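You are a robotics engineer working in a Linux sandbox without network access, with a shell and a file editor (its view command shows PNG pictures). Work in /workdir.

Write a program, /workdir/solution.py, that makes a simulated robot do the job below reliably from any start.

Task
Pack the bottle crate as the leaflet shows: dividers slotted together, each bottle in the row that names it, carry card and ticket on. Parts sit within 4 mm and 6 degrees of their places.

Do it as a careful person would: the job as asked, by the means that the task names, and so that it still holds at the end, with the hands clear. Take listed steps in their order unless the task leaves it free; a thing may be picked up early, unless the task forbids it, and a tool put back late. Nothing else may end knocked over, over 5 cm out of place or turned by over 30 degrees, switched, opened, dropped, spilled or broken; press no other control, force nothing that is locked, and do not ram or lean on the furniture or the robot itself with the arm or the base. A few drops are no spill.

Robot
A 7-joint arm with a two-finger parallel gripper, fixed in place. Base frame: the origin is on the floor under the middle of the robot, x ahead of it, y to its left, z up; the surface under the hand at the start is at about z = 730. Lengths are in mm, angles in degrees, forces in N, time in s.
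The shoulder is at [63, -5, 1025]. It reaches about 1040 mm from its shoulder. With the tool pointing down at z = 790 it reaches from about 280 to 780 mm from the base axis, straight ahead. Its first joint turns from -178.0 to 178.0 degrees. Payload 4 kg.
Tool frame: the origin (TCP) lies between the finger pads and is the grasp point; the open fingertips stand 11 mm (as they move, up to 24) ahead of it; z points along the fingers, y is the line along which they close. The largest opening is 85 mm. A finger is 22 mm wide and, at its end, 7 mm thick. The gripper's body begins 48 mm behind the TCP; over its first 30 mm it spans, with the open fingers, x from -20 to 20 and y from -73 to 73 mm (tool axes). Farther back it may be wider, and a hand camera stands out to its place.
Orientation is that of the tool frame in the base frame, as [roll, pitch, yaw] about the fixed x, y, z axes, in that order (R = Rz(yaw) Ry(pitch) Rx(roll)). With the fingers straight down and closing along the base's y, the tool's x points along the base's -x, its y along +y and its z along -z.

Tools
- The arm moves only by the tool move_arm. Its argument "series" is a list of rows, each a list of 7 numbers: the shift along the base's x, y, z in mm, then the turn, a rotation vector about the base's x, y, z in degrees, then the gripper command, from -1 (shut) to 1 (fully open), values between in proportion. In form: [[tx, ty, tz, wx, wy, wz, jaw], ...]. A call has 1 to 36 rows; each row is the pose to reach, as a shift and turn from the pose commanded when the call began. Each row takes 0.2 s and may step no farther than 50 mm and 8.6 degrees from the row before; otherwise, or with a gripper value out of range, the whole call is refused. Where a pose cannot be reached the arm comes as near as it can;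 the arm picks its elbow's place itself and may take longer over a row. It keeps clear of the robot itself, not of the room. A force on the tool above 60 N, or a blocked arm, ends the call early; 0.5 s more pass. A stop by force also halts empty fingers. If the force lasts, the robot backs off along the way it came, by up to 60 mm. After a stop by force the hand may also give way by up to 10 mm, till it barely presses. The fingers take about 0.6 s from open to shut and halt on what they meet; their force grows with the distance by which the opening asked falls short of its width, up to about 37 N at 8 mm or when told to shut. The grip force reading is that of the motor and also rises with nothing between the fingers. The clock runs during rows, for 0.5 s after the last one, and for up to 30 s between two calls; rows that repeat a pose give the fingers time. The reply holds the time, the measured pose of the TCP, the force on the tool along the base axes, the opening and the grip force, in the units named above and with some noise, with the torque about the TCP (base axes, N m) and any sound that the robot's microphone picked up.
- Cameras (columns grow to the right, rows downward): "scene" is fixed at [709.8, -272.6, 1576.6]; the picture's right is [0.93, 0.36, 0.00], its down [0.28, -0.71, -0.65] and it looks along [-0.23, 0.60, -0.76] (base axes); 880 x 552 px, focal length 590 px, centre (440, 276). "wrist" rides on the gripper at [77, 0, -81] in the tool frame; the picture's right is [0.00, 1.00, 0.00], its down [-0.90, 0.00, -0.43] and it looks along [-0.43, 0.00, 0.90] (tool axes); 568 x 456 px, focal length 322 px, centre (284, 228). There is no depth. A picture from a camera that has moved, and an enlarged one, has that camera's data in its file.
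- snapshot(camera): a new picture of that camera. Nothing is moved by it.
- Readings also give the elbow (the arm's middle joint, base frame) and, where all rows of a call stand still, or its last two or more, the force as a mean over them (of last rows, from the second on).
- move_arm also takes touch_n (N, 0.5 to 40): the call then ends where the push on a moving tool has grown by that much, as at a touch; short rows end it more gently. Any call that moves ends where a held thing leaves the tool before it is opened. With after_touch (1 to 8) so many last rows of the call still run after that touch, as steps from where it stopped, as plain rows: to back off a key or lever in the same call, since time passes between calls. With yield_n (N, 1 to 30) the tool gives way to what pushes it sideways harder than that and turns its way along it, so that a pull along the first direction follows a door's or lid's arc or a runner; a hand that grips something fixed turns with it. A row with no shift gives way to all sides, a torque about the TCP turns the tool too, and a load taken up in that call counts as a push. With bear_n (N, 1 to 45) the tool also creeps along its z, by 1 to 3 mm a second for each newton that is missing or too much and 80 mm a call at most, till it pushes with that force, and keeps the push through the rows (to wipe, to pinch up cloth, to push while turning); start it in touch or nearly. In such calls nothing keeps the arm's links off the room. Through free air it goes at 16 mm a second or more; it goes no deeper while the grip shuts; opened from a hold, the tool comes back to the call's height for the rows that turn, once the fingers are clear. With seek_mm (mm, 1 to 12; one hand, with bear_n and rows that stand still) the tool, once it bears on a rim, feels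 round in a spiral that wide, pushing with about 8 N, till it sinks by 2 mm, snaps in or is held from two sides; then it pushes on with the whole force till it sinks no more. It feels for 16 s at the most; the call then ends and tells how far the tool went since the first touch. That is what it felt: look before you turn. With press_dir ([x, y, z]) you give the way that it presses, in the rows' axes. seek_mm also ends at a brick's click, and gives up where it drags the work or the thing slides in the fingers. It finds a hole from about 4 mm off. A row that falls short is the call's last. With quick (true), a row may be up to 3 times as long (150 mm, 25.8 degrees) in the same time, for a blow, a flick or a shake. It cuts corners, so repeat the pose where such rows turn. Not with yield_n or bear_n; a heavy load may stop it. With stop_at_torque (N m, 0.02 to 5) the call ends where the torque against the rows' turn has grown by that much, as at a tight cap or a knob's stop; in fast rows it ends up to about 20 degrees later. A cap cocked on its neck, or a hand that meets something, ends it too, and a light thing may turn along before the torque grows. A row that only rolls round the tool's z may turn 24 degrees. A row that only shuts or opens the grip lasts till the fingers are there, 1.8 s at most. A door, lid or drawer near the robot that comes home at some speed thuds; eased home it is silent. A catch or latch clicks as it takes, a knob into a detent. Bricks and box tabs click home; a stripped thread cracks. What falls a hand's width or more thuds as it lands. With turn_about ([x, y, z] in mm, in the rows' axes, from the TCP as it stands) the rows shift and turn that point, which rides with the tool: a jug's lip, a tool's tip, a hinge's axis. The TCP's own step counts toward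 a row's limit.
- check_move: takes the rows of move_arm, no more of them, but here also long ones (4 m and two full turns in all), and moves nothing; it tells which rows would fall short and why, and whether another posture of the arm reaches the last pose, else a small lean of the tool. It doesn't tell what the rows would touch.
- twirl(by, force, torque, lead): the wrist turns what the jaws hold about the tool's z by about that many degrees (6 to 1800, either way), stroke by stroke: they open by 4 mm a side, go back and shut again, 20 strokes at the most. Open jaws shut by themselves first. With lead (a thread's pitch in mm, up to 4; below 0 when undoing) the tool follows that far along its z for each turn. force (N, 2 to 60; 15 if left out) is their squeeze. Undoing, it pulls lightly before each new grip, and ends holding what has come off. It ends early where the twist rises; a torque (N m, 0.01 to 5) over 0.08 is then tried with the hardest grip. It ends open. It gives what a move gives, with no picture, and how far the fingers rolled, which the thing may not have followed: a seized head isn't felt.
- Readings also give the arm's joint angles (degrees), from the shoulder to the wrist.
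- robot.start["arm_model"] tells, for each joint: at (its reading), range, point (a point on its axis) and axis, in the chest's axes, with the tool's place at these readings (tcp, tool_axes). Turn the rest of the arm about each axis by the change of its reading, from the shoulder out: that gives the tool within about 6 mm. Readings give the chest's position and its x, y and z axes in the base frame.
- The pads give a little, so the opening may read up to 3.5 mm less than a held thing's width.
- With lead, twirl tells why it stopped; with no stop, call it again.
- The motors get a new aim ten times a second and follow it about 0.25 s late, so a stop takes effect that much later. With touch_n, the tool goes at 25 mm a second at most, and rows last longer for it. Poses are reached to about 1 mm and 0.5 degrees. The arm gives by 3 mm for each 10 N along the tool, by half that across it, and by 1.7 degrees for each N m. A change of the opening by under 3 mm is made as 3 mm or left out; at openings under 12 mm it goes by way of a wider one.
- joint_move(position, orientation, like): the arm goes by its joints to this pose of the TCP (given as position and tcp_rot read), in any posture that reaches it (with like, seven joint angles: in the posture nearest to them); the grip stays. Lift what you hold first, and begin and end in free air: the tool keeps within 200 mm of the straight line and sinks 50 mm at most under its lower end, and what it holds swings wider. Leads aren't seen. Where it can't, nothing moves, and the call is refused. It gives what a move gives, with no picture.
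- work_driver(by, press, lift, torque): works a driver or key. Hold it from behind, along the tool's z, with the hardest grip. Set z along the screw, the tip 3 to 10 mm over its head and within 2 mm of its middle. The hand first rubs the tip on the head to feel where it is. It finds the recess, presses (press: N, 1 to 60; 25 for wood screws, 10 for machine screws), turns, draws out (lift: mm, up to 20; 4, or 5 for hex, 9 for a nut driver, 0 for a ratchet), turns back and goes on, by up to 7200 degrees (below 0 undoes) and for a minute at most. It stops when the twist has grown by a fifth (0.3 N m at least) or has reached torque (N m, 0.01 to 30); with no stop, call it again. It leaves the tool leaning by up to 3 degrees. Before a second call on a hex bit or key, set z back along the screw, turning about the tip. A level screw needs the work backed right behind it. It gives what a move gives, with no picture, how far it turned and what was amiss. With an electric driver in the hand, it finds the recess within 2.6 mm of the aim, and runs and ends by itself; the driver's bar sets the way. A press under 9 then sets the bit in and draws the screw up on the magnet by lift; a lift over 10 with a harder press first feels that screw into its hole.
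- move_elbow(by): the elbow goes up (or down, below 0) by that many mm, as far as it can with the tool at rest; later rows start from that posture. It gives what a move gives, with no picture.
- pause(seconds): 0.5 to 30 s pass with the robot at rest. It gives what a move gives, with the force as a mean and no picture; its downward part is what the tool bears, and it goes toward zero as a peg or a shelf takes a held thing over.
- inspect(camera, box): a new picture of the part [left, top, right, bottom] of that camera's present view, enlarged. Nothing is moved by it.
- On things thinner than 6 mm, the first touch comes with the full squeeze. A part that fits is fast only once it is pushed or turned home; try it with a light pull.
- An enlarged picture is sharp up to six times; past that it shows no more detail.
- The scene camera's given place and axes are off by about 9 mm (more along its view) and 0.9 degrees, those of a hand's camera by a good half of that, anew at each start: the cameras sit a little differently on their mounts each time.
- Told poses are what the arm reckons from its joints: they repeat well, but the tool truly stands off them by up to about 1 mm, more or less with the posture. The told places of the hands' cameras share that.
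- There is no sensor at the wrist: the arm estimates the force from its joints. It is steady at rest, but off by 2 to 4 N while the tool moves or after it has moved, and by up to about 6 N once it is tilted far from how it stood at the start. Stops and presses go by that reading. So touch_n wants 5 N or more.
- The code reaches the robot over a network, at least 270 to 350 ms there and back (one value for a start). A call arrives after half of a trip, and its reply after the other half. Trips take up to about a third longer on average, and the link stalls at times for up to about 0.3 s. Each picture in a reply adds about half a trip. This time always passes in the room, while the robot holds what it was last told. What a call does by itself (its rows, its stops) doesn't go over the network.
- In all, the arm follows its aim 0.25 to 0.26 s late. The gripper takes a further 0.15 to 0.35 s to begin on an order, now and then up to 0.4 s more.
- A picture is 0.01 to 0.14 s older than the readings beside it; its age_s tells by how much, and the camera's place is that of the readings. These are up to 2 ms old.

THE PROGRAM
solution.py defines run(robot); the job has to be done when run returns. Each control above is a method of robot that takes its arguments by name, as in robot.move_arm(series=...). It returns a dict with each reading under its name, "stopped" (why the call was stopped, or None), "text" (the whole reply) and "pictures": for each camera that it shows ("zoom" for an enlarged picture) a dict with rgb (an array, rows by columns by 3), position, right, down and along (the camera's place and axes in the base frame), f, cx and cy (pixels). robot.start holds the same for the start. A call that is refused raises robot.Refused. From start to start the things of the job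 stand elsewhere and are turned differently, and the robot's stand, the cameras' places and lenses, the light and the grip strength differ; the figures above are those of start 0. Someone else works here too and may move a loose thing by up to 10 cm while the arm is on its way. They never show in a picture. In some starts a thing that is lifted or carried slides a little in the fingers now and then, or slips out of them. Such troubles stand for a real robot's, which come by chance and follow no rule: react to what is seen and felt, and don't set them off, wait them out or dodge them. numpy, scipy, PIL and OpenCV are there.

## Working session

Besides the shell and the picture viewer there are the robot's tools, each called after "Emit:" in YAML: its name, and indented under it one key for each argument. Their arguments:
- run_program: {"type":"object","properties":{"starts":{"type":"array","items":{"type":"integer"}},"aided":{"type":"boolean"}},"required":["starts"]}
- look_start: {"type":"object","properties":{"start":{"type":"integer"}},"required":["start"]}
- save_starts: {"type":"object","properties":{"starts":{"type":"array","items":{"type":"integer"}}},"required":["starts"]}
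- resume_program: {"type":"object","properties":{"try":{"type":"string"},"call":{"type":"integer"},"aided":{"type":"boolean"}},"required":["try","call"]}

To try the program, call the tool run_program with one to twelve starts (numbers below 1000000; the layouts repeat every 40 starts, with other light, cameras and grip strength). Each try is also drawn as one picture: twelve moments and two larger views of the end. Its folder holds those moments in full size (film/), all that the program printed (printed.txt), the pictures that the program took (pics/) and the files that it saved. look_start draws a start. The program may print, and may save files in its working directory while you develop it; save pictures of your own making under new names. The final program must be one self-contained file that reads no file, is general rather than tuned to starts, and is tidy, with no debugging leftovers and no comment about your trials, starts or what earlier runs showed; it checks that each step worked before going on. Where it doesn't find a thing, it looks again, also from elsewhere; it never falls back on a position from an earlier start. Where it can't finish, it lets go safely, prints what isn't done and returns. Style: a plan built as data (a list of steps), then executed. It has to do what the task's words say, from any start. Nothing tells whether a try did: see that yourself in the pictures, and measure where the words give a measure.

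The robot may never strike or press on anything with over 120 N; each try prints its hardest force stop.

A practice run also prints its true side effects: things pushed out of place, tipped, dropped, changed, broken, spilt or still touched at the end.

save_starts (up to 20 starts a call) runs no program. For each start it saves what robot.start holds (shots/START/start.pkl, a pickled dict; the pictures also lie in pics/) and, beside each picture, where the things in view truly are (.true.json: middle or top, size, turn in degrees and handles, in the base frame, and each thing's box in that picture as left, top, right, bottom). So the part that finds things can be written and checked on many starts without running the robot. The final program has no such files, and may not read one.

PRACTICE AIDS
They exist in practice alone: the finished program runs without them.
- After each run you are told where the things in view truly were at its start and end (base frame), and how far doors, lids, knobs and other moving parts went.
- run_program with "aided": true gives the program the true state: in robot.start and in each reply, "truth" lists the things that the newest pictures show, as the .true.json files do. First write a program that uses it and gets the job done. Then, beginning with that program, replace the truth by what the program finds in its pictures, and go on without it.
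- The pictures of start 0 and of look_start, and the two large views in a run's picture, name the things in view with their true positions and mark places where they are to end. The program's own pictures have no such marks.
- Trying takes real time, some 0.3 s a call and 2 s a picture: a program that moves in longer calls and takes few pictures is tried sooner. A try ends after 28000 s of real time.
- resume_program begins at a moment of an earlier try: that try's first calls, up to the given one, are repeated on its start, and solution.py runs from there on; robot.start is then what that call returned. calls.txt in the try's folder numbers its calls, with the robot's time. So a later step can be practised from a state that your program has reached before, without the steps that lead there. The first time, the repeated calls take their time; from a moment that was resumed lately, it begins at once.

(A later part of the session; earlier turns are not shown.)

```bash
cd /workdir && cat src/f_job.py
```

```text
# ---------------------------------------------------------------- the plan

Step = namedtuple("Step", "shape place name")      # place: the thing's pose in the crate's frame
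Grip = namedtuple("Grip", "depth opening width")   # how far the fingertips reach down it, opening before, width held
GRIPS = {LONG: Grip(32, 18, 3), SHORT: Grip(32, 18, 3), BOTTLE: Grip(21, 40, 24.6),
         CARD: Grip(30, 24, 6), TICKET: Grip(19, 20, 2)}
ENGAGED = {LONG: 36, SHORT: 27, BOTTLE: 25, CARD: 18}      # a thing that stops less short of its seat may be let go
CAP_GRIP, BODY_GRIPS = Grip(11, 40, 24.6), [Grip(70, 60, 43.6), Grip(88, 60, 43.6)]      # across a fallen bottle
FINGER_POINTS = {grip: points_in(gripper_boxes(grip.opening), 14.0) for grip in [CAP_GRIP] + BODY_GRIPS}
HAND_POINTS = points_in([CAMERA_BOX] + WRIST_BOXES, 16.0)
AWKWARD = 230.0          # the highest cost of a hand's pose that is tried at a fallen bottle

TIP = 24.0               # from the TCP to the tips of nearly shut fingers
CARRY = 145.0            # of a carried thing's foot over the table: clear of the bottles
CARD_PLACE, TICKET_PLACE = standing(0, 0, RIM, 90), shift(*POCKET[:2], 4)
TICKET_TILT = 22.0       # keeps the gripper clear of the carry card
WALL_TOPS = {LONG: (0.0, 79.5, 57.5), SHORT: (104.5, 0.0, RIM)}      # where a divider can be pressed square
SAG = 60.0               # how much lower a divider may reach once it has slid and pivoted in the fingers
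ATTEMPTS = 6             # at one step
SLOT_NUDGES = [(0, -0.7), (0, -1.9), (0, 0.5), (2, -0.7), (-2, -0.7), (4, -0.7), (-4, -0.7)]      # in the crate's frame
NUDGES = [(0, 0), (0, 0), (2.5, 0), (-2.5, 0), (0, 2), (0, -2)]      # in the thing's frame, when it won't go in


def make_plan(rows):
    """The leaflet's steps. rows: for each kind of bottle, where its row lies along the crate."""
    plan = [Step(LONG, shift(0, y, FLOOR), LONG.name) for y in (25, -25)]
    plan += [Step(SHORT, standing(x, 0, FLOOR, 90), SHORT.name) for x in (0, -50, 50)]
    plan += [Step(BOTTLE, shift(rows[kind], y, FLOOR), kind) for kind in TINTS for y in CELLS]
    plan += [Step(CARD, CARD_PLACE, CARD.name), Step(TICKET, TICKET_PLACE, TICKET.name)]
    return plan


def entry_of(step):
    """The pose in the crate's frame to which the hand brings the thing."""
    return shift(*POCKET) @ turn(x=TICKET_TILT) if step.shape is TICKET else step.place


def grasp_across(grip, lean):
    """The tool's pose in a fallen bottle's frame."""
    return hand((0, 0, BOTTLE.height - grip.depth), 0, lean) @ shift(z=10 - TIP)


# ---------------------------------------------------------------- doing it

class Packer:
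    """Keeps track of the crate, the loose things and what is in the hand, and carries out the steps."""

    def __init__(self, robot):
        self.robot, self.arm = robot, Arm(robot)
        self.lens = Lens(inv(self.arm.pose) @ camera_pose(robot.start["pictures"]["wrist"]))
        self.crate, self.loose = None, []
        self.spots = []          # places where a bottle can stand
        self.done, self.todo = [], make_plan(dict(zip(TINTS, ROWS)))
        self.held = None         # the thing in the hand, as it stood when it was gripped
        self.grip = None         # how it is gripped
        self.hold = None         # its pose in the tool's frame
        self.tried = []          # the tool's poses at the crate in earlier attempts at the present step

    # ---- moving and looking

    def lowest(self, pose):
        points = [[[0, 0, TIP]], points_in([CAMERA_BOX] + WRIST_BOXES)]
        if self.held:
            points.append(apply(self.hold, points_in(self.held.shape.boxes)))
        return apply(pose, np.vstack(points))[:, 2].min()

    def card_may_be_on(self):
        return all(step.shape in (CARD, TICKET) for step in self.todo)

    def clear_height(self):
        """A height that clears the bottles, wherever they are, and the carry card's handle."""
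        caps = [cap_of(thing.pose)[2] + 30 for thing in self.loose if thing.shape is BOTTLE]
        return max(caps + [TABLE + CARRY + (35 if self.card_may_be_on() else 0)])

    def raised(self, pose):
        return shift(z=max(0.0, self.clear_height() - self.lowest(pose))) @ pose

    def rise(self):
        if self.lowest(self.arm.aim) < self.clear_height() - 3:
            self.arm.line(self.raised(self.arm.aim))

    def travel(self, goal):
        """Go over everything to a pose, or to above it if it is low."""
        self.rise()
        if not self.arm.swing(self.raised(goal)):
            self.arm.refold()
            if not self.arm.swing(self.raised(goal)):
                raise Trouble("the arm fell short of a pose")

    def view(self):
        return View(self.robot.snapshot(camera="wrist")["pictures"]["wrist"], self.lens, self.arm.width)

    def view_from(self, pose):
        self.travel(pose)
        return self.view()

    def survey(self, again=False):
        """Pictures of the whole table from high up; again: from other places."""
        def station(azimuth):
            radius = 440 if again and azimuth < self.arm.MAST[0] else 540
            return hand(self.arm.around(radius, azimuth, 1120), azimuth + 90, 15)

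        self.rise()
        self.arm.leave_mast()
        here = self.arm.polar(self.arm.aim)[1]
        self.travel(station(here))
        azimuths = sorted(range(-43 if again else -55, 100, 25), reverse=bool(here > 20))
        return [self.view_from(station(azimuth)) for azimuth in azimuths]

    def look_about(self, pose, rolls):
        """Pictures of a place from several sides; from nearer the shoulder where the arm can't get over it."""
        views = []
        target, azimuth = [*pose[:2, 3], TABLE + 50], self.arm.polar(pose)[1]
        back = shift(*-(self.lens.mount[:3, 3] + apply(turn(y=-15), [0, 0, 310])))
        for roll in rolls:
            goals = [self.raised(hand(target - apply(turn(z=azimuth), [short, 0, 0]), azimuth + roll, lean) @ back)
                     for short in (0, 50, 100) for lean in (10, 0, 20, 30)]
            goal = min(goals, key=self.arm.strain)
            if self.arm.strain(goal) <= 0:
                views.append(self.view_from(goal))
        return views

    def look_at_front(self, crate):
        goals = [crate @ hand((0, -175, 200), yaw) for yaw in (0, 180)]
        return self.view_from(min(goals, key=lambda goal: 10 * self.arm.strain(goal) + abs(self.arm.roll(goal))))

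    def others(self, but=None):
        things = [thing for thing in [self.crate] + self.loose if thing is not but]
        return things + ([self.held._replace(pose=self.arm.pose @ self.hold)] if self.held else [])

    # ---- finding out how things stand

    def get_to_know_crate(self):
        """Find the crate, correct the camera on it and read its labels."""
        views = self.survey()
        pose = find_crate_roughly(views)
        if pose is None:
            views = self.survey(again=True)
            pose = find_crate_roughly(views)
        if pose is None:
            raise Trouble("the crate was not found")
        views += self.look_about(pose, (-130, -65, 0, 65, 130))
        things = [Thing(CRATE, pose, CRATE.name)]
        things[0] = things[0]._replace(pose=calibrate(self.lens, views, things)[0])
        things += find_card(views, pose[:3, 3], things)
        pose = calibrate(self.lens, views, things)[0]
        sides = sorted((pose, pose @ turn(z=180)), key=lambda side: self.arm.polar(side @ shift(y=-80))[0])
        for side in sides:
            rows = self.read_labels(side)
            if rows:
                self.crate, self.todo = Thing(filled_crate([]), side, CRATE.name), make_plan(rows)
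                self.follow_crate(views)
                return views
        raise Trouble("the crate's labels could not be read")

    def read_labels(self, crate):
        """Which row each kind of bottle has, by the colours of the labels on this side; None if there are none."""
        view = self.look_at_front(crate)
        pixels = view.project(np.vstack([label_points(crate, row) for row in ROWS]))
        corners = np.clip([pixels.min(0) - 8, pixels.max(0) + 8], 0, view.size)
        zoom = self.robot.inspect(camera="wrist", box=[int(value) for value in corners.ravel()])
        view = View(zoom["pictures"]["zoom"], self.lens, self.arm.width)
        samples = [view.colours(label_points(crate, row)) for row in ROWS]
        if min(map(len, samples)) < 20:
            return None
        pairs = match_tints([tint_of(colours) for colours in samples], list(TINTS))
        return {kind: ROWS[index] for index, kind in pairs} if len(pairs) == len(ROWS) else None

    def take_stock(self, views, steps):
        """Find in these pictures, and in closer ones, the loose things that these steps need."""
        counts, middle = Counter(step.name for step in steps), self.crate.pose[:3, 3]
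        known = [self.crate]
        known += find_bottles(views, middle, [step.name for step in steps if step.shape is BOTTLE], known)
        cards = find_card(views, middle, known) if counts[CARD.name] else []
        known += cards
        if counts[LONG.name] + counts[SHORT.name]:
            beside = cards[0].pose[:3, 3] if cards else middle
            rough = find_dividers(views, beside, counts, known)
            if rough:
                views = views + self.look_about(shift(*np.median([thing.pose[:3, 3] for thing in rough], axis=0)), (-80, 0, 80))
            known += find_dividers(views, beside, counts, known)
        if counts[TICKET.name]:
            known += find_ticket(views, middle, known)
        missing = Counter({kind: counts[kind] for kind in TINTS}) - Counter(thing.name for thing in known)
        if missing:
            views = views + self.survey(again=True)
        for kind, count in missing.items():
            known += find_strays(views, middle, kind, count, known)
        self.loose = known[1:]

    def follow_crate(self, views):
        """Find the crate anew. The carry card hides most of it from above, but shows about where it is."""
        card = find_again(views, Thing(CARD, self.crate.pose @ CARD_PLACE, "")) if self.card_may_be_on() else None
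        if card is not None:
            self.crate = self.crate._replace(pose=card @ inv(CARD_PLACE))
            self.check_crate(self.look_at_front(self.crate.pose), just_seen=True)
            return
        pose = find_again(views, self.crate)
        if pose is not None:
            self.crate = self.crate._replace(pose=pose)

    def check_crate(self, view, just_seen=False):
        """Follow the crate in this picture. Returns whether it is about where it was."""
        least, leeway = (0.5, 6.0) if just_seen else (0.6, 3.0)
        found = fit([view], self.crate.shape, self.crate.pose, self.others(self.crate), span=(6.0, 6.0, 2.0))
        if found.support > least and found.count > 45 and gap(found.pose, self.crate.pose) < leeway:
            self.crate = self.crate._replace(pose=found.pose)
            return True
        return False

    # ---- taking a thing

    def choose(self, thing, step):
        """How to turn and lean the hand, so that both ends of the way are in easy reach and nothing is touched.

        Returns the thing with its x along the hand's, the tool's pose in its frame and where it is to go.
        """
        shape, grip = thing.shape, GRIPS[thing.shape]
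        around = np.vstack([apply(other.pose, other.shape.outline[:, :3]) for other in self.others(thing)])
        around = around[norm(around[:, :2] - thing.pose[:2, 3], axis=1) < 150]
        boxes = gripper_boxes(grip.opening) + [CAMERA_BOX]
        options = []
        for yaw, lean in itertools.product(range(0, 360, 15 if shape is BOTTLE else 180), range(-10, 36, 5)):
            higher = max(0, abs(lean) - 10) / 4 if shape is TICKET else 0      # a leaning hand comes near the carry card
            grasp = hand((0, 0, shape.height - grip.depth + higher), 0, lean) @ shift(z=-TIP)
            source = thing.pose @ turn(z=yaw)
            touches = inside(apply(inv(source @ grasp), around), boxes).sum()
            for flip in (0, 180):
                entry = entry_of(step) @ turn(z=flip)
                ends = [source, self.crate.pose @ entry]
                tools = [pose @ grasp for end in ends for pose in (end, at_height(end, self.clear_height()))]
                cost = self.arm.effort(*tools) + 50 * touches + abs(lean - 2) + 2 * higher ** 2
                cost += sum(50 for tool in self.tried if norm(rotvec(inv(tool) @ tools[2])) < 12)
                cost += (abs(self.arm.roll(tools[0]) - self.arm.roll(tools[2])) + abs(self.arm.roll(tools[0]))) / 25
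                options.append((cost, thing._replace(pose=source), grasp, entry))
        return min(options, key=lambda option: option[0])[1:]

    def nearest(self, name):
        """Which of the things of this name to take next: one that is in or on the crate, else the nearest."""
        choice = [thing for thing in self.loose if thing.name == name]
        if not choice:
            raise Trouble("it was not found")
        return min(choice, key=lambda thing: (gap(thing.pose, self.crate.pose) > 110, self.arm.polar(thing.pose)[0]))

    def take(self, known, step):
        """Look closely at a thing, grip it and lift it. Returns where in the crate it is to go."""
        thing, grasp, entry = self.choose(known, step)
        grip, others = GRIPS[step.shape], self.others(known)
        self.tried.append(self.crate.pose @ entry @ grasp)
        self.arm.jaw = self.arm.jaw_for(grip.opening)

        stations = [shift(z=80) @ thing.pose @ grasp]
        if step.shape in PLATES:      # a plate shows its ends only from the side
            sides = [self.raised(thing.pose @ grasp @ shift(y=side, z=-110)) for side in (-45, 45)]
            stations.insert(0, min(sides, key=lambda pose: (self.arm.strain(pose), self.arm.polar(pose)[0])))
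        views = [self.view_from(pose) for pose in stations]
        found = fit_at_rest(views, thing, others, 8.0)
        thing = thing._replace(pose=found.pose)
        if found.support < 0.62 or (step.shape in DIVIDERS and best_rival(views, thing, others) > found.support + 0.03):
            raise Trouble("it is not where it was seen")
        if step.shape is BOTTLE and kind_of_bottle(views, thing.pose) != step.name:
            raise Trouble("another bottle stands in its place")

        self.arm.line(shift(z=grip.depth + 14) @ thing.pose @ grasp)
        if fit_standing([self.view()], thing, others, 2.0).support < 0.45:
            raise Trouble("it was moved")
        self.pick_up(known, thing, grasp, grip)
        return entry

    def pick_up(self, known, thing, grasp, grip):
        """From just above a thing: go down, grip it and lift it."""
        if self.arm.feel(thing.pose @ grasp, touch=8) > 3:
            raise Trouble("the fingers met something")
        self.arm.grip(0)
        self.loose = [other for other in self.loose if other is not known]
        self.held, self.grip = thing, grip
< truncated lines 277-337 >
...f option[0] < AWKWARD), key=lambda option: option[0])

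    def choose_righting(self, bottle, known):
        """How to grip a fallen bottle so that the hand is clear of everything, there and where it is stood up.

        Returns the bottle with its x along the hand's, the tool's pose in its frame and the grip; or None.
        """
        relief, tilt, options = self.relief(known), tilt_of(bottle.pose), []
        for grip, (yaw, side), lean in itertools.product(FINGER_POINTS, ((0, 1), (180, -1)), range(0, 91, 10)):
            if abs(tilt - lean) > 55 or (grip in BODY_GRIPS and min(lean, tilt) < 60):
                continue
            source, grasp = bottle.pose @ turn(z=yaw), grasp_across(grip, side * lean)
            first = self.awkwardness(source @ grasp, grip, relief)
            if first < AWKWARD:
                options += [(first + second, bottle._replace(pose=source), grasp, grip)
                            for second, _ in self.places_for(grasp, grip, relief)[:1]]
        return min(options, key=lambda option: option[0])[1:] if options else None

    def set_down(self, place):
        """Put the held bottle on a free spot."""
        self.travel(place @ inv(self.hold))
        self.check_hold(self.view())
        for touch in (8, 12):      # a leaning hand may seem to touch when it doesn't
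            if self.arm.feel(shift(z=-6) @ place @ inv(self.hold), touch) < 9:
                break
        self.loose.append(self.held._replace(pose=place))
        self.let_go()

    def make_room(self, fallen):
        """Move the standing bottle that is most in the way of a fallen one's cap to a free spot."""
        cap = fallen.pose @ shift(z=120)
        near = [thing for thing in self.loose if thing.shape is BOTTLE and not leans(thing.pose) and gap(thing.pose, cap) < 190]
        spots = [spot for spot in self.free_spots() if gap(spot, cap) > 200]
        if not near or not spots:
            raise Trouble("there is no room to stand it up")
        thing = min(near, key=lambda thing: gap(thing.pose, cap))
        spot = min(spots, key=lambda spot: abs(self.arm.polar(spot)[0] - 500))
        self.set_down(self.crate.pose @ self.take(thing, Step(BOTTLE, inv(self.crate.pose) @ spot, thing.name)))

    def stand_up(self, known):
        """Set a fallen bottle on its foot, where another thing has stood."""
        while self.choose_righting(known, known) is None:
            self.make_room(known)
        found = fit_stray(self.look_about(known.pose @ shift(z=70), (-70, 0, 70)), known.pose, self.others(known))
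        way = self.choose_righting(known._replace(pose=found.pose), known)
        if found.support < 0.65 or way is None:
            raise Trouble("it does not lie where it was seen")
        bottle, grasp, grip = way
        self.arm.jaw = self.arm.jaw_for(grip.opening)
        self.travel(bottle.pose @ grasp)
        self.arm.line(shift(z=40) @ bottle.pose @ grasp)
        self.pick_up(known, bottle, grasp, grip)
        places = [place for _, place in self.places_for(grasp, grip, self.relief())[:20]]
        height = max(pose[2, 3] for pose in [self.arm.aim] + [self.raised(place @ grasp) for place in places])
        self.arm.line(at_height(self.arm.aim, height + 10))
        for place in places:
            if self.arm.can_follow(self.arm.arc(self.raised(place @ grasp)) + [place @ grasp]):
                self.set_down(place)
                return
        raise Trouble("the arm cannot stand it up")

    def stand_all_up(self):
        for _ in range(5):
            fallen = [thing for thing in self.loose if thing.shape is BOTTLE and leans(thing.pose)]
            if not fallen:
                return
            self.stand_up(fallen[0])
        raise Trouble("a bottle could not be stood up")

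    # ---- putting it in

    def tool_for(self, place):
        """The tool's pose that puts the held thing at this pose in the crate's frame."""
        return self.crate.pose @ place @ inv(self.hold)

    def line_up(self, entry):
        """Bring the held thing over its place, by a fresh look at it and at the crate."""
        aside = shift(x=-110 if self.held.shape is CARD else 0)      # the card hides what is under it
        for attempt in range(3):
            view = self.view_from(self.tool_for(entry @ aside))
            self.check_hold(view)
            if self.check_crate(view, just_seen=attempt > 0):
                self.travel(self.tool_for(entry))
                return
            self.follow_crate([view] + self.look_about(self.crate.pose, self.arm.roll(self.arm.aim) + np.array([-40, 40, 0])))
        raise Trouble("the crate is not where it was seen")

    def lower_in(self, entry):
        """Lower the held thing by touch until it is seated."""
        for nudge in NUDGES:
            self.line_up(entry @ shift(*nudge))
            short = self.arm.feel(self.tool_for(entry @ shift(*nudge, -2)), touch=10)
            self.check_grip()
            if short > RIM + 5:
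                raise Trouble("something is in its place")
            if short < ENGAGED[self.held.shape]:
                shape, tool = self.held.shape, self.arm.aim
                self.let_go()
                if short > 5:      # it stands high, or it has slid down in the fingers
                    self.press_home(tool, self.crate.pose @ entry @ shift(z=shape.height))
                return
            if self.held.shape in DIVIDERS:
                self.square_up(entry)
        raise Trouble("it does not go in")

    def square_up(self, entry):
        """A divider that has pivoted in the fingers wedges: rock it loose and press its foot on top of a wall."""
        stuck = self.arm.aim @ self.hold
        for z, angle in ((8, 4), (16, -4), (24, 0)):
            self.arm.line(stuck @ shift(z=z) @ turn(y=angle) @ inv(self.hold), step=3)
        self.hold = self.hold @ shift(z=-SAG)
        x, y, z = WALL_TOPS[self.held.shape]
        wall = min((standing(side * x, side * y, z, yaw_of(entry)) for side in (-1, 1)),
                   key=lambda wall: self.arm.effort(self.tool_for(wall)))
        self.line_up(wall)
        short = self.arm.feel(self.tool_for(wall @ shift(z=-SAG - 2)), touch=15)
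        self.hold = self.hold @ shift(z=SAG + 2 - short)
        self.check_grip()

    def press_home(self, tool, top):
        """Press on the top of a thing with shut fingers, till it is as low as it should be."""
        tool = shift(*(top[:3, 3] - apply(tool, [0, 0, TIP]))) @ tool
        self.arm.grip(0)
        self.arm.line(shift(z=20) @ tool)
        short = self.arm.feel(shift(z=-3) @ tool, touch=12, step=4)
        self.rise()
        if short > 7:
            raise Trouble("it stands too high")

    def feel_for_slot(self, entry):
        """Try the ticket's foot at several places in the pocket's mouth, and leave it where it goes deepest."""
        def depth_at(nudge):
            there = shift(*nudge) @ entry
            self.arm.line(self.tool_for(there @ shift(z=18)))
            short = self.arm.feel(self.tool_for(there @ shift(z=-9)), touch=5, step=2)
            self.check_grip()
            return 9 - short

        depths = {}
        for nudge in SLOT_NUDGES:
            depths[nudge] = depth_at(nudge)
            if depths[nudge] > 3.5:
                return
            self.arm.line(self.arm.aim @ shift(z=-6))
        if depth_at(max(depths, key=depths.get)) < -5:
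            raise Trouble("it misses the pocket")

    def post_ticket(self, entry):
        """Stand the tilted ticket in the pocket's mouth, loosen the grip and ease it upright, so that it slides in."""
        self.line_up(entry @ shift(z=60))
        for height in (60, 20):
            self.arm.line(self.tool_for(entry @ shift(z=height)))
            if not self.check_crate(self.view(), just_seen=True):
                raise Trouble("the pocket is not where it was seen")
        self.feel_for_slot(entry)
        self.held = None
        self.arm.grip(7)
        lean = np.degrees(np.arcsin(abs(self.arm.aim[:3, 2] @ self.crate.pose[:3, 0])))
        inmost = np.add((-87.5, 58.5), np.multiply((-0.25, 0.3), max(0.0, lean - 20)))      # a leaning hand needs more room
        self.stroke([(-94, 56, 1.5), (*inmost, 1.0), (*inmost, 1.0), (-102, 100, 15.0)])
        tool = inv(self.crate.pose) @ self.arm.aim
        if not self.ticket_sits():      # it still leans out: push it upright from in front
            self.arm.grip(0)
            self.travel(self.crate.pose @ tool)
            self.stroke([(-107, 80, 15.0), (-107, 54, 6.0), (-94, 54, 1.5), (-96, 54, 1.0), (-104, 100, 15.0)])

    def stroke(self, path):
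        """Lead the fingertips along the crate's front. path: their y and z in its frame, and mm for each row."""
        for y, z, step in path:
            tips = apply(inv(self.crate.pose) @ self.arm.aim, [0, 0, TIP])
            self.arm.line(shift(*self.crate.pose[:3, :3] @ [0, y - tips[1], z - tips[2]]) @ self.arm.aim, step)

    def let_go(self):
        self.arm.grip(self.grip.width + (10 if self.held.shape in DIVIDERS else 12))
        self.held = None
        self.rise()

    def put_back(self):
        """Free the hand: set what it still holds down where it came from."""
        for nudge in (0, 1.5, -1.5, 0) if self.held and self.arm.width > 1 else ():
            home = self.held.pose @ shift(y=nudge)
            if nudge or gap(home @ inv(self.hold), self.arm.aim) > 1:
                self.rise()
                if self.holds():
                    self.check_hold(self.view())
                self.travel(home @ inv(self.hold))
            if self.arm.feel(shift(z=-2) @ home @ inv(self.hold), touch=8) < 17 or self.held.shape not in PLATES:
                break      # else the plate stands on its clips, not in them
        if self.held:
            self.let_go()
        self.rise()

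    # ---- checking

    def shown_in_place(self, step, views):
        """The pose of the step's thing, if the pictures show it at or near its place; else None."""
        others = [self.crate._replace(shape=filled_crate(self.done))]
        thing = Thing(step.shape, self.crate.pose @ step.place, step.name)
        if step.shape in DIVIDERS:      # the crate holds these lengthwise
            found = fit(views, step.shape, thing.pose, others, (1, 5), (2.0, 2.0))
        else:
            found = fit_standing(views, thing, others, 5.0)
        if step.shape is BOTTLE and kind_of_bottle(views, found.pose) != step.name:
            return None
        return found.pose if found.support > 0.55 and found.count >= (120 if step.shape is CARD else 30) else None

    def ticket_sits(self):
        """Whether the ticket's blue reaches just as high as it does when the ticket is down in the pocket."""
        view = self.look_at_front(self.crate.pose)
        self.check_crate(view)
        below, above = (blue_share([view], [blueness(view)], self.crate.pose @ TICKET_PLACE, heights)
                        for heights in ((33, 37), (52, 56)))
        return below > 0.35 and above < 0.35 * below

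    def find_placed(self, step):
        """Look for the step's thing in its place: from here and, failing that, from several sides."""
        if step.shape is TICKET:
            return self.crate.pose @ step.place if self.ticket_sits() else None
        self.fill_crate(self.done + [step])
        view = self.view()
        pose = self.shown_in_place(step, [view]) if step.shape is CARD or self.check_crate(view) else None
        if pose is None or self.askew(step, pose):
            views = self.look_about(self.crate.pose, (-90, 0, 90))
            self.follow_crate(views)
            pose = self.shown_in_place(step, views)
        self.fill_crate(self.done)
        return pose

    def askew(self, step, pose):
        """Whether a bottle or the carry card, which have some play, should be set down anew."""
        off = inv(self.crate.pose @ step.place) @ pose
        if step.shape is CARD:
            return norm(off[:2, 3]) > 1.6 or abs(yaw_of(off)) > 3
        return step.shape is BOTTLE and norm(off[:2, 3]) > 3.0

    # ---- the whole job

    def fill_crate(self, steps):
        self.crate = self.crate._replace(shape=filled_crate(steps))

    def carry_out(self, step, placed):
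        """Do one step. placed: the thing's pose, if it is in the crate already."""
        self.stand_all_up()
        for _ in range(3):
            if placed is not None and not self.askew(step, placed):
                return
            thing = self.nearest(step.name) if placed is None else Thing(step.shape, placed, step.name)
            entry = self.take(thing, step)
            if step.shape is TICKET:
                self.post_ticket(entry)
            else:
                self.lower_in(entry)
            placed = self.find_placed(step)
            if placed is None:
                raise Trouble("it is not seen in its place")
        if self.askew(step, placed):
            print(f"{step.name}: it is in, but stays a little askew")

    def recover(self):
        """Free the hand and find out anew how things stand. Returns the present thing's pose, if it is in the crate."""
        self.put_back()
        views = self.survey()
        self.follow_crate(views)
        placed = self.find_placed(self.todo[0])
        self.take_stock(views, self.todo if placed is None else self.todo[1:])
        return placed

    def work_through(self, placed=None):
        troubles = 0
        while self.todo:
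            try:
                self.carry_out(self.todo[0], self.recover() if troubles else placed)
            except (Trouble, self.robot.Refused) as trouble:
                print(f"{self.todo[0].name}: {trouble}")
                troubles += 1
                if troubles == ATTEMPTS:
                    raise
            else:
                self.done.append(self.todo.pop(0))
                self.fill_crate(self.done)
                placed, troubles, self.tried = None, 0, []

    def get_ready(self):
        for attempt in range(1, 4):
            try:
                self.take_stock(self.get_to_know_crate(), self.todo)
                self.note_spots()
                return
            except (Trouble, self.robot.Refused) as trouble:
                print(f"looking round: {trouble}")
                self.lens.error = np.eye(4)
                if attempt == 3:
                    raise

    def pack(self):
        self.get_ready()
        self.work_through()
        self.todo = [self.done.pop(-2)]      # the carry card lies loose, and the hand has worked beside it
        self.work_through(self.find_placed(self.todo[0]))


def run(robot):
    packer = Packer(robot)
    try:
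        packer.pack()
        print("The crate is packed.")
    except (Trouble, robot.Refused) as trouble:
        print(f"Giving up: {trouble}. Not done: {', '.join(step.name for step in packer.todo)}.")
        with contextlib.suppress(Trouble, robot.Refused):
            packer.put_back()
```

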